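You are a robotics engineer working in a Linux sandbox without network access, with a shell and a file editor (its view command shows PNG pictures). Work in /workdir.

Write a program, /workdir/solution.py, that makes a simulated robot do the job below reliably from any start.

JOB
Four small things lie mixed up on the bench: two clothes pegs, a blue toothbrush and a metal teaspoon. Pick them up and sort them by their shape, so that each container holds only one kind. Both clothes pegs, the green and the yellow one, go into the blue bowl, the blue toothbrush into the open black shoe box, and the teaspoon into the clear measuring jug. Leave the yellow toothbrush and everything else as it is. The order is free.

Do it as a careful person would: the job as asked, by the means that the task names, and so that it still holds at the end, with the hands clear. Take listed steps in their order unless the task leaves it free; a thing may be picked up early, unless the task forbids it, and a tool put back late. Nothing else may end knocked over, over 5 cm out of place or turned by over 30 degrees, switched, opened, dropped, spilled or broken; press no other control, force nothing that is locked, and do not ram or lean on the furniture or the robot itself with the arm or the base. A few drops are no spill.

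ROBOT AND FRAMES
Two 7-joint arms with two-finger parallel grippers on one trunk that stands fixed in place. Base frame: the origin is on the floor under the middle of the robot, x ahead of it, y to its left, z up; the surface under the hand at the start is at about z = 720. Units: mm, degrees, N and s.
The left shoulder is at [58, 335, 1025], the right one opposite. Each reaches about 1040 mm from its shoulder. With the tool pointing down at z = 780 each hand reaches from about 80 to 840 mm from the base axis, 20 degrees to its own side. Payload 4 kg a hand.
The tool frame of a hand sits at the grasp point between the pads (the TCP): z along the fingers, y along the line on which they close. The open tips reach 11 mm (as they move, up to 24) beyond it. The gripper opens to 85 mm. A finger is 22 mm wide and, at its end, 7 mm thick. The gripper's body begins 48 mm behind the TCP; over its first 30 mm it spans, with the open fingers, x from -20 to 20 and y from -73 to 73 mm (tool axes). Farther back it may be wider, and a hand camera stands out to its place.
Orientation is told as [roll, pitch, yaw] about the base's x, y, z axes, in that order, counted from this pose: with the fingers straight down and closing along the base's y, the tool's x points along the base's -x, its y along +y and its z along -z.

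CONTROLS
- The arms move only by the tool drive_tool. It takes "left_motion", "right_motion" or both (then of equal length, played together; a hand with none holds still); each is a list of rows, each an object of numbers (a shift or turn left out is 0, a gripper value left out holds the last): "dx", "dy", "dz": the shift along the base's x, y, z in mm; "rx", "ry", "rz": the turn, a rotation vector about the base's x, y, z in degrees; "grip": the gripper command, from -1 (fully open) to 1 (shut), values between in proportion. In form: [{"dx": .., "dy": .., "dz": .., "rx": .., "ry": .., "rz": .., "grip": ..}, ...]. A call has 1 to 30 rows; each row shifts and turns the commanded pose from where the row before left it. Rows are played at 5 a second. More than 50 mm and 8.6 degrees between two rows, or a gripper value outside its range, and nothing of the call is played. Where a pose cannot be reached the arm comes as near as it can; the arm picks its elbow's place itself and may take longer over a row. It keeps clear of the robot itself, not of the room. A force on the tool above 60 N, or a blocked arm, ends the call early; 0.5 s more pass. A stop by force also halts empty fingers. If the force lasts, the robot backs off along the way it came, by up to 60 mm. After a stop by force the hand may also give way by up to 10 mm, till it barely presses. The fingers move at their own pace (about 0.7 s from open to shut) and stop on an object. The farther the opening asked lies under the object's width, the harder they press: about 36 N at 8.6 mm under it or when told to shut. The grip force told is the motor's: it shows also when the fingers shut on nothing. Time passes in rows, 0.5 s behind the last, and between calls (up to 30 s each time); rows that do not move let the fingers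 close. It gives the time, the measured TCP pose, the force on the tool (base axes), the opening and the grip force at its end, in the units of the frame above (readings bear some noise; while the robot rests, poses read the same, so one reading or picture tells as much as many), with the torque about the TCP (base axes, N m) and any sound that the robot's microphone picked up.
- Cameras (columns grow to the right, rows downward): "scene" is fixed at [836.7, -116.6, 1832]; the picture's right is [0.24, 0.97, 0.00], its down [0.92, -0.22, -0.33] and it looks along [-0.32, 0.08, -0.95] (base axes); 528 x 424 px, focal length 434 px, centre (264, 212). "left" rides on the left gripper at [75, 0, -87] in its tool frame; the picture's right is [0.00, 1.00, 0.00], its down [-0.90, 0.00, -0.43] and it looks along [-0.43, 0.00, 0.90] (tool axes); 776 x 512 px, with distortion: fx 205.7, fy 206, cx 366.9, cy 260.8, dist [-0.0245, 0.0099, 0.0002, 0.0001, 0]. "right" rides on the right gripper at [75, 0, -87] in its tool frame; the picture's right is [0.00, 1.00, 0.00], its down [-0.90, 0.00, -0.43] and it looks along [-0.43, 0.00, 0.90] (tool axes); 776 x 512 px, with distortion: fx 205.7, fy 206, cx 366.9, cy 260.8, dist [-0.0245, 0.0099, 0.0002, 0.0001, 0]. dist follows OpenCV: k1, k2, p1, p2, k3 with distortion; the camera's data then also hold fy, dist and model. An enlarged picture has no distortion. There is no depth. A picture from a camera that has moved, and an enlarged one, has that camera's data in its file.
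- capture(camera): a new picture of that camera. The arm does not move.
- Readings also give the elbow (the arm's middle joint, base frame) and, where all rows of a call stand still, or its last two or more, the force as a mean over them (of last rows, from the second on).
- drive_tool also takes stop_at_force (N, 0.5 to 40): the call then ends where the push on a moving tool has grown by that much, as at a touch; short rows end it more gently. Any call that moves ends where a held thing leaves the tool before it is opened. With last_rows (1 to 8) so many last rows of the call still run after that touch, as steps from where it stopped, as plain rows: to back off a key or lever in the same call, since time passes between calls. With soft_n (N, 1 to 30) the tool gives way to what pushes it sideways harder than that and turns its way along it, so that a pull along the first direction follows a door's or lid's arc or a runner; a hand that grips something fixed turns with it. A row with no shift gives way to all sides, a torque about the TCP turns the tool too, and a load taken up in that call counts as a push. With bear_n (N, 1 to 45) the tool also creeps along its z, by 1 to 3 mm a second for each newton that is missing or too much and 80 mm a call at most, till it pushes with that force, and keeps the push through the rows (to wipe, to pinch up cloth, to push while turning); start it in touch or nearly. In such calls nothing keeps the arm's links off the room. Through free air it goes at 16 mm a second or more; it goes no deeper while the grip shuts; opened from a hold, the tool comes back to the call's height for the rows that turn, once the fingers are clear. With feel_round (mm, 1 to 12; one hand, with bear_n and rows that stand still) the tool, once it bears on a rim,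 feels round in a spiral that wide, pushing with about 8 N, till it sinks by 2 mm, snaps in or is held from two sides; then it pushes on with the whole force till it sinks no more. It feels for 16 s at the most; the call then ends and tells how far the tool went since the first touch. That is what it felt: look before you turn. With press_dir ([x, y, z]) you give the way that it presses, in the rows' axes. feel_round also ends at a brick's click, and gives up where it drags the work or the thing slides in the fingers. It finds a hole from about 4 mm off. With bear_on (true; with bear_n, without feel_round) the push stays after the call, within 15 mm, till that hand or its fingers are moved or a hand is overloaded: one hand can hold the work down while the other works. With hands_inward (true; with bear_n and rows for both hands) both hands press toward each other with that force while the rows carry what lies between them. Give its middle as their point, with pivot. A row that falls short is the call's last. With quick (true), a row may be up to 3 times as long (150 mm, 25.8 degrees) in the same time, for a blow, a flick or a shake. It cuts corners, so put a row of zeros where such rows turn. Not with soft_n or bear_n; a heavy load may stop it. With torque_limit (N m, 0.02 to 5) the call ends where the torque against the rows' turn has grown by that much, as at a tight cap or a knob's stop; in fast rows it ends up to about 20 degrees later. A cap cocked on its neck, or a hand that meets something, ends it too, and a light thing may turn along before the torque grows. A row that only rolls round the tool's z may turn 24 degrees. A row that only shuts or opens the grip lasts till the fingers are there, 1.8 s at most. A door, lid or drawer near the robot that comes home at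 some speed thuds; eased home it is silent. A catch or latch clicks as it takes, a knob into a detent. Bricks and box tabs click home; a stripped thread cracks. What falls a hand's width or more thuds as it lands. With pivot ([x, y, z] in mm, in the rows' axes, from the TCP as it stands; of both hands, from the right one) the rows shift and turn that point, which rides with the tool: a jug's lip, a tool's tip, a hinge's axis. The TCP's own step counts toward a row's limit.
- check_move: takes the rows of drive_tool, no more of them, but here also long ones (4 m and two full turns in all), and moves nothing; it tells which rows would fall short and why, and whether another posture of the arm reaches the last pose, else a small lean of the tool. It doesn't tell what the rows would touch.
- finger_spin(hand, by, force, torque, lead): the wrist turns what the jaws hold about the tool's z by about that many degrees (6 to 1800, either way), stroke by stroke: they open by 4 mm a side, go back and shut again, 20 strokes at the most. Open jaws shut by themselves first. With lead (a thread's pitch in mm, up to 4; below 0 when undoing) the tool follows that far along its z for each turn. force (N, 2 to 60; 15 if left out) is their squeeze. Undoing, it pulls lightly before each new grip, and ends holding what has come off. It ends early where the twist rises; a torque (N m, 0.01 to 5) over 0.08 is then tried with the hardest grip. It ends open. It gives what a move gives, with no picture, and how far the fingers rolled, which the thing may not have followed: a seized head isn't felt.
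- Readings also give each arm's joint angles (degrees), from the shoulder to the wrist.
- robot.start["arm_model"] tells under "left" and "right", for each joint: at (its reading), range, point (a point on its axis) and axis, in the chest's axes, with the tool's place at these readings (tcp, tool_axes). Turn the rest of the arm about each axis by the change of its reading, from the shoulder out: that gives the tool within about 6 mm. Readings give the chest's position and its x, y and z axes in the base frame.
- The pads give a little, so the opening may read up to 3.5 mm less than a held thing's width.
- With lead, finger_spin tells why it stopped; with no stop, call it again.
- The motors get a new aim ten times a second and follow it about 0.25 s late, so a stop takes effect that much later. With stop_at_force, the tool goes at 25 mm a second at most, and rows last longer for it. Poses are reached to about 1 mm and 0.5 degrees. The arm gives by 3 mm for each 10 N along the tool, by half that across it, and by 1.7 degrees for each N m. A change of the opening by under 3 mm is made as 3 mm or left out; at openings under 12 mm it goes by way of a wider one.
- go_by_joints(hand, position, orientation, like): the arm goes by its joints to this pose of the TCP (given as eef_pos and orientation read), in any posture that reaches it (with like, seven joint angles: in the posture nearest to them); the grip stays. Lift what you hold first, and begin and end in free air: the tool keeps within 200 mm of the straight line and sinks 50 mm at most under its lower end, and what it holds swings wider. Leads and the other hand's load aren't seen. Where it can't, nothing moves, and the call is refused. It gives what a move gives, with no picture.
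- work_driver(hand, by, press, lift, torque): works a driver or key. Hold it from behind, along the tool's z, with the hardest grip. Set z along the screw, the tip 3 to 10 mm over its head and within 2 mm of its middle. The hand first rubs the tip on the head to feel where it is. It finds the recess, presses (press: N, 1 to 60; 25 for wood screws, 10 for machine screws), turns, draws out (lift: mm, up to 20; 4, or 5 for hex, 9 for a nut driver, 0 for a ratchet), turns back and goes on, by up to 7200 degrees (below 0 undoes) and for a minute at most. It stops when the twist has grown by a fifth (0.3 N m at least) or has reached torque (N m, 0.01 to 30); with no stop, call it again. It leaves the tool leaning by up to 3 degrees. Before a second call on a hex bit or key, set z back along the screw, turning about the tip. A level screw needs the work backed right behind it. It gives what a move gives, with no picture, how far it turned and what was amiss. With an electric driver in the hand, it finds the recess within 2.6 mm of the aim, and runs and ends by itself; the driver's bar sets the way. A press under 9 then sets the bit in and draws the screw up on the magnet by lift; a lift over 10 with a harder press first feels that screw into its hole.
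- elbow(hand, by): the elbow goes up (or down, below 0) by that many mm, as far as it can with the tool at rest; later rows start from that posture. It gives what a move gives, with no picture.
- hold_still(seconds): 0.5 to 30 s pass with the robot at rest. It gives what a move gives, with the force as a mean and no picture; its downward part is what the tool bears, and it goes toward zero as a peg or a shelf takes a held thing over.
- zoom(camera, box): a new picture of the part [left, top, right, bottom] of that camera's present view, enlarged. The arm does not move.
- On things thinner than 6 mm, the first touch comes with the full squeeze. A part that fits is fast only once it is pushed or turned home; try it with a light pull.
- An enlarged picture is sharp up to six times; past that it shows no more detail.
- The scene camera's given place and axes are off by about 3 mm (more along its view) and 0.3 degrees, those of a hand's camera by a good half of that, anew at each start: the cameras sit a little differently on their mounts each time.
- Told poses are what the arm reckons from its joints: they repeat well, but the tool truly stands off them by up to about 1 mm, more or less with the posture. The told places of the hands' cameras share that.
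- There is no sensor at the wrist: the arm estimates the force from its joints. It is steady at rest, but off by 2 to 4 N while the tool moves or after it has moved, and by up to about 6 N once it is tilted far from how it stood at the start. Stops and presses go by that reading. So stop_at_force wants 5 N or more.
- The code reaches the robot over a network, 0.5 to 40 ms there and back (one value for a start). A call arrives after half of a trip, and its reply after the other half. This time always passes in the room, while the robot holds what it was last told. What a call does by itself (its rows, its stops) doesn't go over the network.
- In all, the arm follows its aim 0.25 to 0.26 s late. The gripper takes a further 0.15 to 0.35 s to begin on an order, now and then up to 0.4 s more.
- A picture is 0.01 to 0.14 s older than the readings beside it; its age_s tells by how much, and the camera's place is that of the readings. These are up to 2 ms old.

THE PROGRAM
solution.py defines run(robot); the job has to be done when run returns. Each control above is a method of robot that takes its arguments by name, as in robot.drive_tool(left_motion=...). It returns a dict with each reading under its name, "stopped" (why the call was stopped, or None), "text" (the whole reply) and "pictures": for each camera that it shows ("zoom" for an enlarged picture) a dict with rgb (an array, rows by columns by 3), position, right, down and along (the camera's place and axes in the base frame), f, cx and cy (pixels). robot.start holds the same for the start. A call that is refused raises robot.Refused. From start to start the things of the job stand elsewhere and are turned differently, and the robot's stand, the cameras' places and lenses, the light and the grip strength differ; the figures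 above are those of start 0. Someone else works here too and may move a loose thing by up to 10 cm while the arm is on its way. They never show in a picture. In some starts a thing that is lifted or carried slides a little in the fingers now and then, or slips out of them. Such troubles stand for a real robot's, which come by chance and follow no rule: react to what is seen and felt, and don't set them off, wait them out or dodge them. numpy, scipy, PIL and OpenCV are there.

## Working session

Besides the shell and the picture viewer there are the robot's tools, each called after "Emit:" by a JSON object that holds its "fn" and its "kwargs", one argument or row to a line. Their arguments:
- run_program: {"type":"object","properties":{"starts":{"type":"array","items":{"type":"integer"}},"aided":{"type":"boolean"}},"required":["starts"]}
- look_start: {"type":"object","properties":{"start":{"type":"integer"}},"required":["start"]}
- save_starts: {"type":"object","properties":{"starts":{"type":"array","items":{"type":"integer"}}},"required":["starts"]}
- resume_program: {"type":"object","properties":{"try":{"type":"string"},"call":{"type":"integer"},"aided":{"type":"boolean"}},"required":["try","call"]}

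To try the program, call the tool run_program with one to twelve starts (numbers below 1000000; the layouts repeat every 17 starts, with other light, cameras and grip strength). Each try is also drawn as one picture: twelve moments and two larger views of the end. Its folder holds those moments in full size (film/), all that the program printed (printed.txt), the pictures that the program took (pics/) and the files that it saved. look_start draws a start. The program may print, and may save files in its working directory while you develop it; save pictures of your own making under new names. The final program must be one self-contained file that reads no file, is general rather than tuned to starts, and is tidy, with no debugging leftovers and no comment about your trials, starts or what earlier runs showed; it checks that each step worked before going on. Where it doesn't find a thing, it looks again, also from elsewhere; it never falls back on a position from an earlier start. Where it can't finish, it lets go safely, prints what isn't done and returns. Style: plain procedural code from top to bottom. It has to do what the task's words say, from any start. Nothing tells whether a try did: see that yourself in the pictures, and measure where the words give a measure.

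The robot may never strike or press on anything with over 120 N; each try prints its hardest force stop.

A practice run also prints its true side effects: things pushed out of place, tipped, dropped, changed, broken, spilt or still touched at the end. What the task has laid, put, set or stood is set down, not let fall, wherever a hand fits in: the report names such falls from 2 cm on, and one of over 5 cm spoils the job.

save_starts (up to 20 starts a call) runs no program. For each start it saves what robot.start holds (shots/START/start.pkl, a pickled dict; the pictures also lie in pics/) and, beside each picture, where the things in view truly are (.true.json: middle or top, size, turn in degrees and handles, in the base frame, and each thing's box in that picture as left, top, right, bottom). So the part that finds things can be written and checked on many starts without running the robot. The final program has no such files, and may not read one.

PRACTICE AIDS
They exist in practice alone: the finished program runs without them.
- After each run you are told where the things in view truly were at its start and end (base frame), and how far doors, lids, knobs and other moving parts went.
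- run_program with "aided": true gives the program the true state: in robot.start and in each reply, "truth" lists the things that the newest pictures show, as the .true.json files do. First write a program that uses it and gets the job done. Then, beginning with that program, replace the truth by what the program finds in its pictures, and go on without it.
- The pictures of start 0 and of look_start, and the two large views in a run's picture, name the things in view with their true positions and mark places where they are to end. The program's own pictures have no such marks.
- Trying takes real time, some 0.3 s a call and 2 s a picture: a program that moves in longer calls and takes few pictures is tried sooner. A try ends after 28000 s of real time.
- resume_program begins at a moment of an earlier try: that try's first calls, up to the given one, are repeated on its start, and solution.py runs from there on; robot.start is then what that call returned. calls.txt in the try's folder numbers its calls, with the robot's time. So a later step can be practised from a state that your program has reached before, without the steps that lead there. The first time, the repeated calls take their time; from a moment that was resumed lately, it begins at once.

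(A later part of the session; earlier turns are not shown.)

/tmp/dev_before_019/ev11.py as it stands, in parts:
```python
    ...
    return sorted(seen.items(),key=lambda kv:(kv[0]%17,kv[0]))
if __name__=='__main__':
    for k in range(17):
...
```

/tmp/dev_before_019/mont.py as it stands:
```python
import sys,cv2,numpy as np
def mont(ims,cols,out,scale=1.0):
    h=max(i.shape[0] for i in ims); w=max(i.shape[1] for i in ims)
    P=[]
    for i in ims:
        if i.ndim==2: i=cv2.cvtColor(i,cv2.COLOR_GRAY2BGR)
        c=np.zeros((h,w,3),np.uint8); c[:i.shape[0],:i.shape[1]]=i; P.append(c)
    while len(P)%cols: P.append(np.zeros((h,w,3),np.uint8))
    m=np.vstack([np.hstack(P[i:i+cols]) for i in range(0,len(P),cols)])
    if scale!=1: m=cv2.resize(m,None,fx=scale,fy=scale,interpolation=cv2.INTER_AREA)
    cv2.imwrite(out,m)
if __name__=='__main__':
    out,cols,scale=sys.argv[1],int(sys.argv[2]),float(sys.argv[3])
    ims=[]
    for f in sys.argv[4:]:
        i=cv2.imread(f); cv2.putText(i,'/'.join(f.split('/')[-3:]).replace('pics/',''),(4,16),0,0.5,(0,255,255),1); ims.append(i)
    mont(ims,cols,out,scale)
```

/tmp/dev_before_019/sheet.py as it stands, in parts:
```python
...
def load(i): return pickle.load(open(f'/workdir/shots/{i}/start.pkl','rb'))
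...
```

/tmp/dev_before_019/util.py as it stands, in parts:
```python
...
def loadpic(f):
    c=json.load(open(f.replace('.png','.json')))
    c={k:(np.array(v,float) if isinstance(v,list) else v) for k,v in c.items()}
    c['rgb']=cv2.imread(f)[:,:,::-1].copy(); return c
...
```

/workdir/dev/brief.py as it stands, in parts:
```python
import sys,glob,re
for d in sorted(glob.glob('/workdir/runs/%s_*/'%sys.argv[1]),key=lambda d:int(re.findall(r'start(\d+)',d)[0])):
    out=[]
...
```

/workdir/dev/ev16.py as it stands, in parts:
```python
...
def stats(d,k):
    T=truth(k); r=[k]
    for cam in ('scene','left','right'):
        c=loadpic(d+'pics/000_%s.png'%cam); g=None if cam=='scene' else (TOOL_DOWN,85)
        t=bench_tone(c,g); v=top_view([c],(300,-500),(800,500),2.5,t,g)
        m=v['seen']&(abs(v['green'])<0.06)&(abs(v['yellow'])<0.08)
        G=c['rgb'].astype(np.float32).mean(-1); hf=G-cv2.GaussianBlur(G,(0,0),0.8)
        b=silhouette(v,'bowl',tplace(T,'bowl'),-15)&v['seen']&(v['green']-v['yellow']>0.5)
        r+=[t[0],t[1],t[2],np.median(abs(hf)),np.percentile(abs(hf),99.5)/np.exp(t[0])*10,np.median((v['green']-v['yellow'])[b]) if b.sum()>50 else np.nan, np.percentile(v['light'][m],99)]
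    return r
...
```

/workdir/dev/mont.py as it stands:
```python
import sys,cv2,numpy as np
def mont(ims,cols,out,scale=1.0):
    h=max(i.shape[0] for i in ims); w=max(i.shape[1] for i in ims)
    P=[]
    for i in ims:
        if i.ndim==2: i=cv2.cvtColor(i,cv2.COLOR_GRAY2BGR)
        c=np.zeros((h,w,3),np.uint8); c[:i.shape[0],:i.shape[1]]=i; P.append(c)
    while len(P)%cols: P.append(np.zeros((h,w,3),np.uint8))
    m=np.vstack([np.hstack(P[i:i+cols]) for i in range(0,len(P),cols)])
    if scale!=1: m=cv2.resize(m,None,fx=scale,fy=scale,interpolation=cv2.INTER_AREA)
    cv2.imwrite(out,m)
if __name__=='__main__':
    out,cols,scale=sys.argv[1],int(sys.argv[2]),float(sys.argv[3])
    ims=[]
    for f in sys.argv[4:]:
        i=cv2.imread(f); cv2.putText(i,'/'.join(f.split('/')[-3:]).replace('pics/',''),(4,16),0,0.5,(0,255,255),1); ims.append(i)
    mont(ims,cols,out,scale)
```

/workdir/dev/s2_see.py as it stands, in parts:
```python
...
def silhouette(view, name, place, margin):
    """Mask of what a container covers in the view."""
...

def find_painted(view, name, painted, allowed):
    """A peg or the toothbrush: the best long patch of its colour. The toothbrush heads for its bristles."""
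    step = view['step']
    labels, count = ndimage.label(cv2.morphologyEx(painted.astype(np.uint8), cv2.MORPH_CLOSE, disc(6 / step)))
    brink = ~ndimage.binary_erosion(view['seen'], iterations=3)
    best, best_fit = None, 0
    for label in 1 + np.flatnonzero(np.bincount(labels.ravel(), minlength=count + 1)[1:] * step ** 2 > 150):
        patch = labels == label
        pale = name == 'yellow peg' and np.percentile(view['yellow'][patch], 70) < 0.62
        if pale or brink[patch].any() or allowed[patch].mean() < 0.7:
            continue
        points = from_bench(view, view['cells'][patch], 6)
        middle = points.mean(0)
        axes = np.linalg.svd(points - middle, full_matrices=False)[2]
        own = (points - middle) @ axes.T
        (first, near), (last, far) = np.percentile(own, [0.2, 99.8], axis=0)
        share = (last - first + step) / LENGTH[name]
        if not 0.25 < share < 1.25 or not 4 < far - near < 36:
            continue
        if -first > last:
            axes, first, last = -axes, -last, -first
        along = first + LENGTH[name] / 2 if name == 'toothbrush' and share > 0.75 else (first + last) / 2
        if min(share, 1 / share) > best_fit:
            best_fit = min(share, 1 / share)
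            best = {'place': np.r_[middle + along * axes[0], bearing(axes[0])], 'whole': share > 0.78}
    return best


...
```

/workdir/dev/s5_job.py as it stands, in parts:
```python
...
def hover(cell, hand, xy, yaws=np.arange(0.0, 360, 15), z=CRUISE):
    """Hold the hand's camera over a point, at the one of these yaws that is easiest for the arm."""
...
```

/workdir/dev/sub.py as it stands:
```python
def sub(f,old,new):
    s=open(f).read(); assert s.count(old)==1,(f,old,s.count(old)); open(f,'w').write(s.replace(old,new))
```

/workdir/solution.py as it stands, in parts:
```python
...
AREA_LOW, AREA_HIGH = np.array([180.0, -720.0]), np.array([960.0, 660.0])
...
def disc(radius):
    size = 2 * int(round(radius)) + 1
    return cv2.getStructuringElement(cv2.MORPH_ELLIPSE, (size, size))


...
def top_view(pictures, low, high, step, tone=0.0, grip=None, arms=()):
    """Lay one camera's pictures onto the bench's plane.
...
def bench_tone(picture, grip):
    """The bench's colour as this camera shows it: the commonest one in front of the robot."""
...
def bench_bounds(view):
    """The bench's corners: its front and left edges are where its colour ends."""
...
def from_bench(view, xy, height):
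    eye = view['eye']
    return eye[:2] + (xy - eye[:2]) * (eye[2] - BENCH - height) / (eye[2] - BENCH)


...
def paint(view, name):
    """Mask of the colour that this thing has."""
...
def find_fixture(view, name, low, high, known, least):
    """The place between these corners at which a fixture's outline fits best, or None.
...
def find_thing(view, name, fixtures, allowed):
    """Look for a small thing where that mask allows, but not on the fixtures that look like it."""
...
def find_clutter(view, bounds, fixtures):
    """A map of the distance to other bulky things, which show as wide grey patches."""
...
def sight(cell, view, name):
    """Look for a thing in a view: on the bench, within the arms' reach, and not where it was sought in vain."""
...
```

```bash
cd /workdir/dev && cat > ev17.py <<'EOF'
from util import *
import importlib.util,sys
spec=importlib.util.spec_from_file_location('S','/workdir/solution.py'); S=importlib.util.module_from_spec(spec); spec.loader.exec_module(S)
np.set_printoptions(suppress=True,precision=1)
d='/workdir/runs/027_start2015/pics/'
P=lambda n:loadpic(d+n+'.png')
tone={c:S.bench_tone(P('000_'+c),None if c=='scene' else (S.TOOL_DOWN,85)) for c in ('scene','left','right')}
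cell={'fixtures':{},'in vain':{n:[] for n in S.GOAL},'things':{}}
for k in (4,69,153,165,177,186):
    v={**S.top_view([P('%03d_zoom'%(k+i)) for i in range(4)],S.AREA_LOW,S.AREA_HIGH,1.5,tone['scene']),'from':'scene'}
    cell['bounds']=S.bench_bounds(v)
    for n in S.RIM:
        p=S.find_fixture(v,n,*cell['bounds'],cell['fixtures'].get(n),0.55 if n=='rack' else 0.85)
        if p is not None: cell['fixtures'][n]=p
    print(k,cell['fixtures'],cell['bounds']); print('   ',{n:S.sight(cell,v,n) for n in S.GOAL})
    if k==153:
        im=np.clip(np.stack([v['light']*80+128]*3,-1),0,255).astype(np.uint8)
        im[S.paint(v,'green peg')]=(0,255,0); im[S.paint(v,'yellow peg')]=(0,255,255); cv2.imwrite('/tmp/a.png',im)
for k in (108,159,162,171,174,183):
    w=P('%03d_left'%k); z=P('%03d_zoom'%(k+1))
    y=w['right']; zz=0.9028*w['along']-0.43*w['down']; x=np.cross(y,zz); axes=np.stack([x,y,zz],1)
    xy=w['position'][:2]-0.15*75*axes[:2,0]
    v={**S.top_view([z,w],xy-210,xy+210,1.0,tone['left'],(axes,27)),'from':'left'}
    print(k,xy,{n:S.sight(cell,v,n) for n in S.GOAL})
EOF
python3 ev17.py
```

```text
4 {'bowl': array([675.8, 360. ,   0. ]), 'box': array([715.8, -51.5,  -0.7]), 'jug': array([ 466., -508.,    0.]), 'rack': array([ 730.7, -374.6,   89.3])} (array([ 345., -720.]), array([960. , 535.5]))
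    {'green peg': {'place': array([ 458.1,  199.6, -157.7]), 'whole': np.True_}, 'yellow peg': {'place': array([391.5, 152.6,  73.8]), 'whole': np.True_}, 'toothbrush': {'place': array([ 428.1, -110.4,  -87. ]), 'whole': np.True_}, 'teaspoon': {'place': array([462.1,  34.4, 194.5]), 'whole': np.True_}}
69 {'bowl': array([675.8, 360. ,   0. ]), 'box': array([715.3, -52. ,  -0.7]), 'jug': array([ 465.8, -507.7,    0. ]), 'rack': array([ 730.5, -374.6,   89.3])} (array([ 345., -720.]), array([960. , 535.5]))
    {'green peg': {'place': array([695.4, 379.3,  45.6]), 'whole': np.False_}, 'yellow peg': None, 'toothbrush': {'place': array([ 428. , -110.4,  -87. ]), 'whole': np.True_}, 'teaspoon': {'place': array([462.7,  34.4, 195. ]), 'whole': np.True_}}
153 {'bowl': array([675.8, 360. ,   0. ]), 'box': array([715.3, -51.5,  -0.5]), 'jug': array([ 465.5, -508. ,    0. ]), 'rack': array([ 730.3, -374.6,   89.5])} (array([ 345., -720.]), array([960. , 535.5]))
    {'green peg': None, 'yellow peg': {'place': array([702.4, 364.2, -89.6]), 'whole': np.True_}, 'toothbrush': {'place': array([ 360.6, -118.5,  -78.1]), 'whole': np.False_}, 'teaspoon': {'place': array([462.1,  34.4, 195. ]), 'whole': np.True_}}
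165 {'bowl': array([675.8, 360. ,   0. ]), 'box': array([715.2, -51.5,  -0.5]), 'jug': array([ 465.8, -507.7,    0. ]), 'rack': array([ 730.5, -393.4,   89.7])} (array([ 345., -720.]), array([960. , 535.5]))
    {'green peg': None, 'yellow peg': {'place': array([702.4, 364.2, -89.8]), 'whole': np.True_}, 'toothbrush': {'place': array([ 360. , -115.9,  -78.2]), 'whole': np.False_}, 'teaspoon': {'place': array([462.1,  34.4, 195. ]), 'whole': np.True_}}
177 {'bowl': array([675.8, 360. ,   0. ]), 'box': array([715.8, -51.5,  -0.5]), 'jug': array([ 465.5, -508. ,    0. ]), 'rack': array([ 730.2, -393.4,   89.7])} (array([ 345., -720.]), array([960. , 535.5]))
    {'green peg': None, 'yellow peg': {'place': array([702.4, 364.2, -89.6]), 'whole': np.True_}, 'toothbrush': {'place': array([ 360.1, -116.1,  -78.2]), 'whole': np.False_}, 'teaspoon': {'place': array([462.1,  34.4, 195. ]), 'whole': np.True_}}
186 {'bowl': array([675.8, 359.5,   0. ]), 'box': array([715.7, -51.5,  -0.5]), 'jug': array([ 465.5, -508. ,    0. ]), 'rack': array([ 730.7, -374.6,   89.3])} (array([ 345., -720.]), array([960. , 535.5]))
    {'green peg': None, 'yellow peg': {'place': array([702.3, 364.2, -89.6]), 'whole': np.True_}, 'toothbrush': {'place': array([ 360.6, -118.5,  -78.1]), 'whole': np.False_}, 'teaspoon': {'place': array([462.1,  34.4, 195. ]), 'whole': np.True_}}
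108 [678.9 372.4] {'green peg': {'place': array([668.9, 357.9,  45.7]), 'whole': np.False_}, 'yellow peg': {'place': array([693. , 362.6, -72.3]), 'whole': np.True_}, 'toothbrush': {'place': array([720.7, 463.6, 157.2]), 'whole': np.False_}, 'teaspoon': None}
159 [657.3 304.3] {'green peg': {'place': array([674.4, 372.9,  45.5]), 'whole': np.True_}, 'yellow peg': {'place': array([702.5, 377.5,  89.9]), 'whole': np.True_}, 'toothbrush': {'place': array([809.4, 391.9, -83.4]), 'whole': np.False_}, 'teaspoon': None}
162 [787.9 388.3] {'green peg': {'place': array([682.6, 375.5,  49.9]), 'whole': np.False_}, 'yellow peg': {'place': array([697.4, 369.2, -85. ]), 'whole': np.True_}, 'toothbrush': None, 'teaspoon': None}
171 [663.2 302.2] {'green peg': {'place': array([674.2, 372.4,  45.5]), 'whole': np.True_}, 'yellow peg': {'place': array([702.4, 377. , -89.9]), 'whole': np.True_}, 'toothbrush': {'place': array([811.1, 395.1, -95.3]), 'whole': np.False_}, 'teaspoon': None}
174 [768.6 357.6] {'green peg': {'place': array([671.1, 368.9,  45.6]), 'whole': np.True_}, 'yellow peg': {'place': array([698.1, 373.6, -85.8]), 'whole': np.True_}, 'toothbrush': None, 'teaspoon': None}
183 [642.9 309.8] {'green peg': {'place': array([674.9, 373.3,  45.6]), 'whole': np.True_}, 'yellow peg': {'place': array([703.2, 377.3, -90.7]), 'whole': np.True_}, 'toothbrush': None, 'teaspoon': None}
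```

```bash
cd /workdir/dev && cat >> ev17.py <<'EOF'
print('----')
ims=[]
for k in (108,159,162,171,174,183):
    w=P('%03d_left'%k); z=P('%03d_zoom'%(k+1))
    y=w['right']; zz=0.9028*w['along']-0.43*w['down']; x=np.cross(y,zz); axes=np.stack([x,y,zz],1)
    xy=w['position'][:2]-0.15*75*axes[:2,0]
    v=S.top_view([w],w['position'][:2]-560,w['position'][:2]+560,2.5,tone['left'],(axes,27))
    kn=cell['fixtures']['bowl']; p=S.find_fixture(v,'bowl',kn[:2]-160,kn[:2]+160,kn,0.55)
    if p is not None: cell['fixtures']['bowl']=p
    v={**S.top_view([z,w],xy-210,xy+210,1.0,tone['left'],(axes,27)),'from':'left'}
    print(k,p,S.sight(cell,v,'toothbrush'))
    im=np.clip(np.stack([v['light']*60+100]*3,-1),0,255).astype(np.uint8)
    im[S.paint(v,'toothbrush')]=(255,100,0); im[S.paint(v,'toothbrush')&~S.silhouette(v,'bowl',cell['fixtures']['bowl'],9)]=(0,0,255); ims.append(im)
v={**S.top_view([P('%03d_zoom'%(153+i)) for i in range(4)],S.AREA_LOW,S.AREA_HIGH,1.5,tone['scene']),'from':'scene'}
print(S.sight(cell,v,'toothbrush'))
im=np.clip(np.stack([v['light']*60+100]*3,-1),0,255).astype(np.uint8)
im[S.paint(v,'toothbrush')]=(255,100,0); im[S.paint(v,'toothbrush')&~S.silhouette(v,'bowl',cell['fixtures']['bowl'],9)]=(0,0,255)
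ims+= [im[60:480,:420+330][:,330:],im[60:480,500:]]
mont(ims,4,'/tmp/m.png')
EOF
python3 ev17.py | sed -n '/----/,$p'
```

```text
----
108 [678.6 368.    0. ] None
159 [676.3 372.    0. ] {'place': array([810.1, 391.2, -87.4]), 'whole': np.False_}
162 [678.5 369.5   0. ] None
171 [676.8 372.2   0. ] {'place': array([ 811.8,  395.2, -100.1]), 'whole': np.False_}
174 [677.5 371.7   0. ] None
183 [675.8 372.2   0. ] None
{'place': array([ 360.6, -118.5,  -78.1]), 'whole': np.False_}
```

View /tmp/m.png

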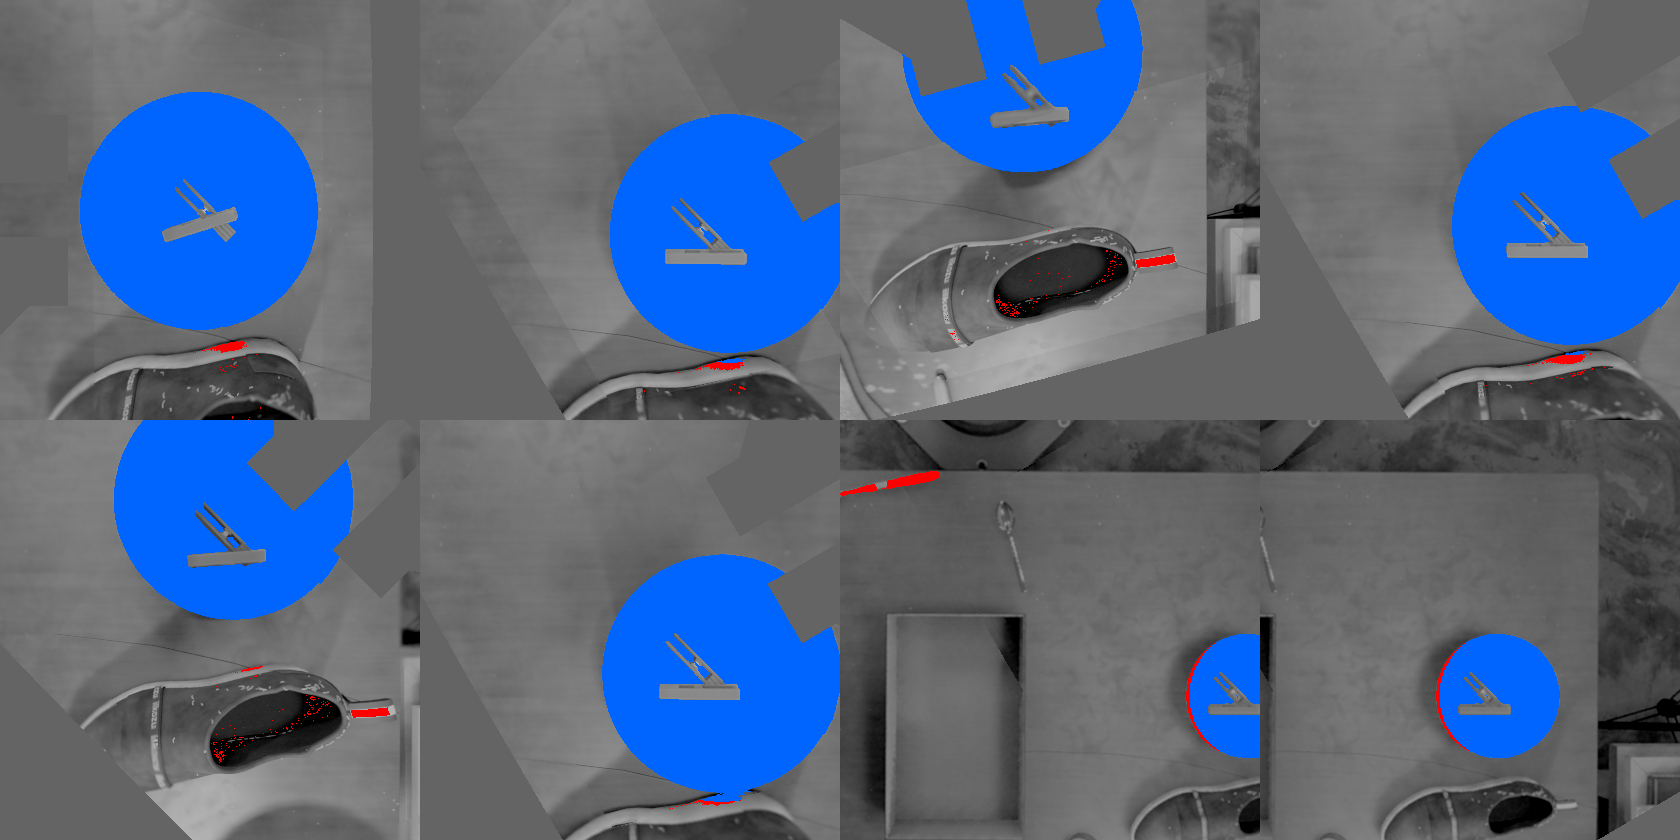

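```bash
cd /workdir/dev && sed -n 1,30p ev11.py; cat > ev18.py <<'EOF'
from util import *
import importlib.util,sys,re,os
from scipy import ndimage
from multiprocessing import Pool
spec=importlib.util.spec_from_file_location('S','/workdir/solution.py'); S=importlib.util.module_from_spec(spec); spec.loader.exec_module(S)
cv2.setNumThreads(1)
def patches(v,fix):
    m=S.paint(v,'toothbrush')&v['seen']
    if 'bowl' in fix: m&=~S.silhouette(v,'bowl',fix['bowl'],9)
    step=v['step']
    L,n=ndimage.label(cv2.morphologyEx(m.astype(np.uint8),cv2.MORPH_CLOSE,S.disc(6/step)))
    brink=~ndimage.binary_erosion(v['seen'],iterations=3); out=[]
    for l in 1+np.flatnonzero(np.bincount(L.ravel(),minlength=n+1)[1:]*step**2>150):
        p=L==l
        if brink[p].any(): continue
        pts=S.from_bench(v,v['cells'][p],6); c=pts.mean(0); ax=np.linalg.svd(pts-c,full_matrices=False)[2]; own=(pts-c)@ax.T
        (a,b),(e,f)=np.percentile(own,[0.2,99.8],axis=0); sh=(e-a+step)/179
        if 0.25<sh<1.25 and 4<f-b<36 and np.linalg.norm(c-S.MIDDLE)<560 and c[0]>220:
            out.append((*c,sh,f-b,np.percentile((v['green']-v['yellow'])[p],70),np.percentile(v['light'][p],70)))
    return out
def job(d):
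    P=lambda n:loadpic(d+'pics/'+n)
    try: tone={c:S.bench_tone(P('000_%s.png'%c),None if c=='scene' else (S.TOOL_DOWN,85)) for c in ('scene','left','right')}
    except Exception as e: return []
    fs=sorted(os.path.basename(f) for f in glob.glob(d+'pics/*.png'))[3:]
    res=[]; fix={}; i=0
    while i<len(fs):
        if 'zoom' in fs[i] and P(fs[i])['position'][2]>1500:
            v=S.top_view([P(f) for f in fs[i:i+4]],S.AREA_LOW,S.AREA_HIGH,1.5,tone['scene']); b=S.bench_bounds(v)
            p=S.find_fixture(v,'bowl',*b,fix.get('bowl'),0.85)
            if p is not None: fix['bowl']=p
            res+=[(d,fs[i],'scene',*x) for x in patches(v,fix)]; i+=4
        elif 'zoom' not in fs[i] and i+1<len(fs) and 'zoom' in fs[i+1] and P(fs[i+1])['position'][2]<1500:
            w,z=P(fs[i]),P(fs[i+1]); h=fs[i][4:-4]
            y=w['right']; zz=0.9028*w['along']-0.43*w['down']; axes=np.stack([np.cross(y,zz),y,zz],1); xy=w['position'][:2]-0.15*75*axes[:2,0]
            f2=dict(fix)
            if 'bowl' in fix and np.linalg.norm(fix['bowl'][:2]-xy)<185:
                v=S.top_view([w],w['position'][:2]-560,w['position'][:2]+560,2.5,tone[h],(axes,27)); kn=fix['bowl']; p=S.find_fixture(v,'bowl',kn[:2]-160,kn[:2]+160,kn,0.55)
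                if p is not None: f2['bowl']=p
            v=S.top_view([z,w],xy-210,xy+210,1.0,tone[h],(axes,27))
            res+=[(d,fs[i],h,*x) for x in patches(v,f2)]; i+=2
        else: i+=1
    return res
if __name__=='__main__':
    ds=[d for r in ('020','021','022','023','024','025','026','027') for d in sorted(glob.glob('/workdir/runs/%s_*/'%r))]
    print(len(ds))
    with Pool(os.cpu_count()) as p: R=sum(p.map(job,ds,1),[])
    pickle.dump(R,open('/tmp/tb.pkl','wb')); print(len(R))
EOF
nproc; time python3 ev18.py
```

```text
import sys,time,glob,json,os,re,pickle
NOTE={}
exec(open('s1_head.py').read()); exec(open('s2_see.py').read())
from util import loadpic
np.set_printoptions(suppress=True,legacy='1.25',linewidth=200)
TN={'bowl':'rinsing bowl','box':'shoe box','jug':'measuring jug'}
def truth(k):
    T={}
    for f in glob.glob('/workdir/shots/%d/pics/*.true.json'%(k%17)):
        j=json.load(open(f)); j=j if isinstance(j,list) else j.get('things',j)
        for t in j: T.setdefault(t['name'],t)
    return T
def tplace(T,n):
    if TN[n] not in T: return None
    t=T[TN[n]]; p=np.r_[t['centre'][:2],t['yaw']]
    if n=='jug': p[:2]-=14.5*heading(p[2])
    return p
def first_survey(d):
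    sc=json.load(open(d+'pics/000_scene.json'))['position']
    z=[f for f in sorted(glob.glob(d+'pics/*_zoom.json')) if json.load(open(f))['position']==sc][:4]
    return [loadpic(f.replace('.json','.png')) for f in z] if len(z)==4 else None
def starts():
    seen={}
    for d in sorted(glob.glob('/workdir/runs/0*/')):
        k=int(re.search(r'start(\d+)',d).group(1))
        if int(d.split('/')[-2][:3])>=9: seen[k]=d
    return sorted(seen.items(),key=lambda kv:(kv[0]%17,kv[0]))
if __name__=='__main__':
    for k in range(17):
        T=truth(k); print(k,{n:(None if tplace(T,n) is None else tplace(T,n)[:2].round()) for n in TN},[n for n in T if n not in TN.values()][:0])
2
54
457
real	2m32.330s
user	4m33.544s
sys	0m16.835s
```

```bash
cd /workdir/dev && python3 - <<'EOF'
import pickle,numpy as np
R=pickle.load(open('/tmp/tb.pkl','rb'))
A=np.array([r[3:] for r in R])
print(np.histogram(A[:,4],bins=np.arange(0.3,2.6,0.1)))
for r in sorted(R,key=lambda r:r[7])[:50]: print(r[0][14:],r[1],r[2],np.round(r[3:],2))
EOF
```

```text
(array([  2,   4,   0,   5,  13,  39,  61,  54,  80, 193,   6,   0,   0,
         0,   0,   0,   0,   0,   0,   0,   0,   0]), array([0.3, 0.4, 0.5, 0.6, 0.7, 0.8, 0.9, 1. , 1.1, 1.2, 1.3, 1.4, 1.5,
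       1.6, 1.7, 1.8, 1.9, 2. , 2.1, 2.2, 2.3, 2.4, 2.5]))
027_start2023/ 079_left.png left [ 7.0585e+02  1.0060e+02  2.8000e-01  2.1180e+01  3.9000e-01 -6.9000e-01]
027_start2023/ 050_left.png left [ 7.2694e+02  1.1063e+02  3.1000e-01  3.1760e+01  4.0000e-01 -7.7000e-01]
022_start1037/ 047_left.png left [ 6.4199e+02  7.7680e+01  2.7000e-01  1.8140e+01  4.2000e-01 -6.7000e-01]
027_start2015/ 162_left.png left [ 8.8246e+02  3.5464e+02  2.8000e-01  2.1940e+01  4.3000e-01 -2.0100e+00]
027_start2015/ 171_left.png left [8.1282e+02 4.0095e+02 2.8000e-01 2.5010e+01 5.0000e-01 4.0000e-01]
027_start2015/ 159_left.png left [8.0989e+02 3.9491e+02 2.6000e-01 7.9700e+00 5.0000e-01 3.1000e-01]
025_start2009/ 184_zoom.png scene [ 6.3842e+02 -4.0750e+01  2.9000e-01  6.1200e+00  6.8000e-01  5.2000e-01]
025_start2002/ 181_zoom.png scene [ 6.3509e+02 -4.2820e+01  3.1000e-01  7.3600e+00  6.8000e-01  4.1000e-01]
027_start2015/ 235_zoom.png scene [ 6.8816e+02 -5.1350e+01  2.8000e-01  7.1800e+00  6.8000e-01  2.2000e-01]
027_start2015/ 292_zoom.png scene [ 6.8831e+02 -5.1480e+01  2.9000e-01  7.1800e+00  7.0000e-01  2.4000e-01]
025_start2000/ 162_zoom.png scene [ 6.4817e+02 -4.4930e+01  3.1000e-01  7.5300e+00  7.0000e-01  5.1000e-01]
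027_start2015/ 258_zoom.png scene [ 6.8926e+02 -5.1580e+01  2.8000e-01  7.1900e+00  7.0000e-01  2.0000e-01]
025_start2006/ 010_left.png left [6.0143e+02 3.1381e+02 4.1000e-01 7.1400e+00 7.1000e-01 2.9000e-01]
024_start1047/ 136_zoom.png scene [ 5.8774e+02 -4.0190e+01  3.0000e-01  8.5700e+00  7.1000e-01  4.3000e-01]
022_start116/ 150_zoom.png scene [ 5.911e+02 -8.796e+01  3.500e-01  7.660e+00  7.300e-01  2.700e-01]
025_start2009/ 119_zoom.png scene [3.8190e+02 1.1685e+02 3.6000e-01 1.1280e+01 7.6000e-01 5.9000e-01]
025_start2004/ 106_zoom.png scene [ 6.4246e+02 -7.9930e+01  3.2000e-01  7.5800e+00  7.7000e-01  2.0000e-01]
024_start1004/ 160_zoom.png scene [ 7.001e+02 -3.863e+01  3.000e-01  7.490e+00  7.800e-01  3.700e-01]
025_start2004/ 178_zoom.png scene [ 6.4296e+02 -8.0000e+01  3.1000e-01  7.6100e+00  7.8000e-01  2.0000e-01]
025_start2008/ 158_zoom.png scene [ 5.8745e+02 -8.8780e+01  3.2000e-01  8.9600e+00  7.9000e-01  5.8000e-01]
026_start1051/ 044_zoom.png scene [306.19  39.45   0.99  11.71   0.79   0.4 ]
025_start2001/ 140_zoom.png scene [ 7.0315e+02 -3.7220e+01  3.3000e-01  7.6500e+00  7.9000e-01  2.7000e-01]
027_start2017/ 194_zoom.png scene [ 6.4115e+02 -3.9940e+01  3.0000e-01  7.4900e+00  7.9000e-01  3.6000e-01]
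027_start2019/ 149_zoom.png scene [ 6.4704e+02 -3.4640e+01  2.9000e-01  9.0200e+00  8.0000e-01  2.0000e-01]
024_start1051/ 158_zoom.png scene [ 5.898e+02 -9.696e+01  3.100e-01  7.550e+00  8.000e-01  3.100e-01]
027_start2015/ 186_zoom.png scene [ 3.7535e+02 -1.9275e+02  3.4000e-01  1.0660e+01  8.1000e-01  3.2000e-01]
027_start2015/ 177_zoom.png scene [ 3.7528e+02 -1.9297e+02  3.3000e-01  1.0610e+01  8.1000e-01  3.2000e-01]
027_start2023/ 160_zoom.png scene [ 7.1643e+02 -5.0630e+01  3.4000e-01  8.5500e+00  8.1000e-01 -1.0000e-02]
027_start2015/ 153_zoom.png scene [ 3.7536e+02 -1.9289e+02  3.4000e-01  1.0390e+01  8.2000e-01  3.2000e-01]
027_start2015/ 165_zoom.png scene [ 3.7525e+02 -1.9282e+02  3.3000e-01  1.0610e+01  8.2000e-01  3.2000e-01]
023_start116/ 004_zoom.png scene [288.8   45.16   0.85  14.07   0.82   0.33]
027_start2023/ 160_zoom.png scene [7.5339e+02 1.4170e+01 4.5000e-01 1.2660e+01 8.2000e-01 3.3000e-01]
022_start116/ 004_zoom.png scene [288.86  45.     0.85  14.07   0.82   0.33]
025_start2007/ 167_zoom.png scene [ 6.9872e+02 -3.9240e+01  3.2000e-01  9.0200e+00  8.4000e-01  1.9000e-01]
025_start2006/ 004_zoom.png scene [427.07  94.05   0.47  15.     0.84   0.52]
026_start1000/ 096_zoom.png scene [ 6.1141e+02 -9.9310e+01  9.8000e-01  7.5100e+00  8.5000e-01  2.8000e-01]
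027_start2013/ 157_zoom.png scene [ 7.4559e+02 -4.3950e+01  3.0000e-01  7.6900e+00  8.5000e-01  1.1000e-01]
026_start1051/ 082_zoom.png scene [ 6.4208e+02 -9.6530e+01  9.6000e-01  8.6400e+00  8.5000e-01  2.9000e-01]
022_start1000/ 154_zoom.png scene [ 5.9056e+02 -9.7700e+01  3.1000e-01  8.9700e+00  8.6000e-01  2.9000e-01]
027_start2020/ 158_zoom.png scene [ 5.8945e+02 -9.3610e+01  3.0000e-01  7.5300e+00  8.6000e-01  2.0000e-01]
026_start1047/ 073_zoom.png scene [ 6.4559e+02 -4.1680e+01  9.7000e-01  9.1000e+00  8.6000e-01  3.2000e-01]
027_start2023/ 004_zoom.png scene [4.2486e+02 7.5450e+01 8.4000e-01 1.5080e+01 8.7000e-01 4.2000e-01]
025_start2007/ 004_zoom.png scene [ 3.5971e+02 -3.1230e+01  8.6000e-01  1.4880e+01  8.7000e-01  2.8000e-01]
026_start1004/ 103_zoom.png scene [ 6.8514e+02 -2.3180e+01  3.1000e-01  8.7000e+00  8.7000e-01  2.7000e-01]
026_start1004/ 099_zoom.png scene [ 6.8473e+02 -2.3010e+01  3.1000e-01  8.7000e+00  8.7000e-01  2.7000e-01]
024_start1004/ 004_zoom.png scene [ 3.6475e+02 -2.9220e+01  8.6000e-01  1.5020e+01  8.7000e-01  3.2000e-01]
026_start1004/ 004_zoom.png scene [ 3.6473e+02 -2.9280e+01  8.6000e-01  1.4840e+01  8.7000e-01  3.2000e-01]
026_start1042/ 038_zoom.png scene [4.4302e+02 3.7470e+01 8.4000e-01 1.4960e+01 8.7000e-01 3.6000e-01]
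025_start2002/ 063_zoom.png scene [380.59 118.98   0.84  14.24   0.88   0.48]
026_start1010/ 059_zoom.png scene [ 6.2068e+02 -3.0530e+01  8.3000e-01  8.2800e+00  8.8000e-01 -1.0000e-02]
```

```bash
cd /workdir/dev && python3 - <<'EOF'
from sub import sub
sub('s2_see.py', "def find_painted(view, name, painted, allowed):", '''def is_pale(view, name, patch):
    """Whether a patch has only a tinge of the thing's colour, as wood or a reflection may have."""
    green, yellow = view['green'][patch], view['yellow'][patch]
    if name == 'toothbrush':
        return np.percentile(green - yellow, 70) < 0.58
    return name == 'yellow peg' and np.percentile(yellow, 70) < 0.62


def find_painted(view, name, painted, allowed):''')
sub('s2_see.py', """        pale = name == 'yellow peg' and np.percentile(view['yellow'][patch], 70) < 0.62
        if pale or brink""", "        if is_pale(view, name, patch) or brink")
EOF
sed -n 1,55p s5_job.py; sed -n 96,150p s5_job.py
```

```text
# ---------------------------------------------------------------- looking

def is_sorted(cell, name):
    return name in cell['things'] and holder(cell, cell['things'][name]['place'][:2]) == GOAL[name]


def sight(cell, view, name):
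    """Look for a thing in a view: on the bench, within the arms' reach, and not where it was sought in vain."""
    distances = [np.linalg.norm(view['cells'] - shoulder, axis=-1) for shoulder in SHOULDER.values()]
    allowed = over_bench(view, cell['bounds'], [20, -25]) & (np.minimum(*distances) < 780)
    allowed &= np.linalg.norm(view['cells'] - MIDDLE, axis=-1) < 560
    for container in set(GOAL.values()) & set(cell['fixtures']):
        allowed |= wall_distance(container, cell['fixtures'][container], view['cells']) < -10
    if view['from'] == 'scene':
        for spot in cell['in vain'][name]:
            allowed &= np.linalg.norm(view['cells'] - spot, axis=-1) > 60
    return find_thing(view, name, cell['fixtures'], allowed)


def along_arm(cell, hand):
    """Points from the shoulder over the elbow and the wrist to the TCP."""
    position, axes = pose(cell, hand)
    shoulder, wrist = np.r_[SHOULDER[hand], SHOULDER_Z], position - WRIST * axes[:, 2]
    joints = np.array([shoulder, cell['now'][hand + '_elbow'], wrist, position])
    return np.linspace(joints[:-1], joints[1:], 7).reshape(-1, 3)


def survey(cell):
    """With both hands parked, find the fixtures and the things in the scene camera's view."""
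    for hand in SIDE:
        park(cell, hand)
    rows, columns = cell['robot'].start['pictures']['scene']['rgb'].shape[:2]
    boxes = [[left, top, left + columns // 2, top + rows // 2] for left in (0, columns // 2) for top in (0, rows // 2)]
    pictures = [cell['robot'].zoom(camera='scene', box=box)['pictures']['zoom'] for box in boxes]
    arms = np.r_[along_arm(cell, 'left'), along_arm(cell, 'right')]
    view = {**top_view(pictures, AREA_LOW, AREA_HIGH, 1.5, cell['tone']['scene'], arms=arms), 'from': 'scene'}
    cell['bounds'] = bench_bounds(view)
    for name in RIM:
        known = cell['fixtures'].get(name)
        place = find_fixture(view, name, *cell['bounds'], known, 0.55 if name == 'rack' else 0.85)
        note('fixture', name, NOTE.pop(name, [[]])[0][:3])
        if place is not None and (known is None or np.linalg.norm(place[:2] - known[:2]) > 25):
            cell['fixtures'][name] = place
    cell['clutter'] = find_clutter(view, cell['bounds'], cell['fixtures'])
    for name in GOAL:
        thing = sight(cell, view, name)
        if thing and (thing['whole'] or not is_sorted(cell, name)):
            cell['things'][name] = thing
        elif not is_sorted(cell, name):
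            cell['things'].pop(name, None)
    note('survey', {k: v.round() for k, v in cell['fixtures'].items()}, {k: (v['place'].round(), int(v['whole'])) for k, v in cell['things'].items()})




def hand_view(cell, hand, pictures, xy, radius, step):
    grip = pose(cell, hand)[1], opening_of(cell, hand)
    return {**top_view(pictures, xy - radius, xy + radius, step, cell['tone'][hand], grip), 'from': hand}


def locate(cell, hand, picture, name):
    """A container's place in a hand's picture, near where it was last seen; None if that does not show it."""
    known = cell['fixtures'].get(name)
    xy = picture['position'][:2] if known is None else known[:2]
    view = hand_view(cell, hand, [picture], picture['position'][:2], 560, 2.5)
    place = find_fixture(view, name, xy - 160, xy + 160, known, 0.85 if known is None else 0.55)
    note('refit', name, xy.round(1), None if place is None else place.round(1), NOTE.get(name, [[]])[0][:2])
    return place


def look_around(cell, hand, xy, name):
    """From where the hand is, note what lies around a point. Gives the named thing if it is seen."""
    pictures = shoot(cell, hand, xy)
    for container in WALL:
        if container not in cell['fixtures'] or wall_distance(container, cell['fixtures'][container], xy) < 100:
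            place = locate(cell, hand, pictures[-1], container)
            if place is not None:
                cell['fixtures'][container] = place
    view = hand_view(cell, hand, pictures, xy, 210, 1.0)
    seen = {other: sight(cell, view, other) for other in GOAL}
    jug = cell['fixtures'].get('jug')
    if not seen['teaspoon'] and jug is not None and np.linalg.norm(jug[:2] - xy) < 30:
        if metal_in_jug(view, jug):
            seen['teaspoon'] = {'place': jug, 'whole': False}
        note('metal', NOTE['metal'])
    note('around', xy.round(), {k: (v['place'].round(1), int(v['whole'])) for k, v in seen.items() if v})
    cell['things'].update({other: thing for other, thing in seen.items() if thing and (thing['whole'] or other == name)})
    return seen.get(name)


def inspect(cell, hand, name):
    """Find a thing's exact place from above; tells whether it was seen whole."""
    for _ in range(3):
        xy = cell['things'][name]['place'][:2]
        hover(cell, hand, xy)
        thing = look_around(cell, hand, xy, name)
        if thing is None:
            cell['in vain'][name].append(xy)
            del cell['things'][name]
            return False
        if thing['whole'] and np.linalg.norm(thing['place'][:2] - xy) < 45:
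            break
    if hand not in cell['mount'] and thing['whole']:
        calibrate(cell, hand, name)
    return True


def calibrate(cell, hand, name):
```

```bash
cd /workdir/dev && python3 - <<'EOF'
from sub import sub
f='s5_job.py'
sub(f,"    return find_thing(view, name, cell['fixtures'], allowed)","    return find_thing(view, name, view['fixtures'], allowed)")
sub(f,"""    view = {**top_view(pictures, AREA_LOW, AREA_HIGH, 1.5, cell['tone']['scene'], arms=arms), 'from': 'scene'}
""","""    view = top_view(pictures, AREA_LOW, AREA_HIGH, 1.5, cell['tone']['scene'], arms=arms)
    view.update({'from': 'scene', 'fixtures': dict(cell['fixtures'])})
""")
sub(f,"""        if place is not None and (known is None or np.linalg.norm(place[:2] - known[:2]) > 25):
            cell['fixtures'][name] = place
    cell['clutter'] = find_clutter(view, cell['bounds'], cell['fixtures'])
""","""        if place is not None:
            view['fixtures'][name] = place
            # A known place may come from a hand's camera, which is the more exact.
            if known is None or np.linalg.norm(place[:2] - known[:2]) > 25:
                cell['fixtures'][name] = place
    cell['clutter'] = find_clutter(view, cell['bounds'], view['fixtures'])
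""")
sub(f,"""    return {**top_view(pictures, xy - radius, xy + radius, step, cell['tone'][hand], grip), 'from': hand}
""","""    view = top_view(pictures, xy - radius, xy + radius, step, cell['tone'][hand], grip)
    return {**view, 'from': hand, 'fixtures': cell['fixtures']}
""")
sub(f,'''    """Find a thing's exact place from above; tells whether it was seen whole."""
    for _ in range(3):
        xy = cell['things'][name]['place'][:2]
        hover(cell, hand, xy)
''','''    """Find a thing's exact place from above; tells whether it was seen."""
    spots = []
    for _ in range(3):
        xy = cell['things'][name]['place'][:2]
        spots.append(xy)
        hover(cell, hand, xy)
''')
sub(f,"            cell['in vain'][name].append(xy)\n","            cell['in vain'][name] += spots\n")
EOF
python3 final.py && diff final_v2.py ../solution.py; cp ../solution.py final_v3.py
```

```text
unused run
1167 lines; long: []
284a285,292
> def is_pale(view, name, patch):
>     """Whether a patch has only a tinge of the thing's colour, as wood or a reflection may have."""
>     green, yellow = view['green'][patch], view['yellow'][patch]
>     if name == 'toothbrush':
>         return np.percentile(green - yellow, 70) < 0.58
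>     return name == 'yellow peg' and np.percentile(yellow, 70) < 0.62
> 
> 
293,294c301
<         pale = name == 'yellow peg' and np.percentile(view['yellow'][patch], 70) < 0.62
<         if pale or brink[patch].any() or allowed[patch].mean() < 0.7:
---
>         if is_pale(view, name, patch) or brink[patch].any() or allowed[patch].mean() < 0.7:
798c805
<     return find_thing(view, name, cell['fixtures'], allowed)
---
>     return find_thing(view, name, view['fixtures'], allowed)
817c824,825
<     view = {**top_view(pictures, AREA_LOW, AREA_HIGH, 1.5, cell['tone']['scene'], arms=arms), 'from': 'scene'}
---
>     view = top_view(pictures, AREA_LOW, AREA_HIGH, 1.5, cell['tone']['scene'], arms=arms)
>     view.update({'from': 'scene', 'fixtures': dict(cell['fixtures'])})
822,824c830,835
<         if place is not None and (known is None or np.linalg.norm(place[:2] - known[:2]) > 25):
<             cell['fixtures'][name] = place
<     cell['clutter'] = find_clutter(view, cell['bounds'], cell['fixtures'])
---
>         if place is not None:
>             view['fixtures'][name] = place
>             # A known place may come from a hand's camera, which is the more exact.
>             if known is None or np.linalg.norm(place[:2] - known[:2]) > 25:
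>                 cell['fixtures'][name] = place
>     cell['clutter'] = find_clutter(view, cell['bounds'], view['fixtures'])
877c888,889
<     return {**top_view(pictures, xy - radius, xy + radius, step, cell['tone'][hand], grip), 'from': hand}
---
>     view = top_view(pictures, xy - radius, xy + radius, step, cell['tone'][hand], grip)
>     return {**view, 'from': hand, 'fixtures': cell['fixtures']}
907c919,920
<     """Find a thing's exact place from above; tells whether it was seen whole."""
---
>     """Find a thing's exact place from above; tells whether it was seen."""
>     spots = []
909a923
>         spots.append(xy)
913c927
<             cell['in vain'][name].append(xy)
---
>             cell['in vain'][name] += spots
```

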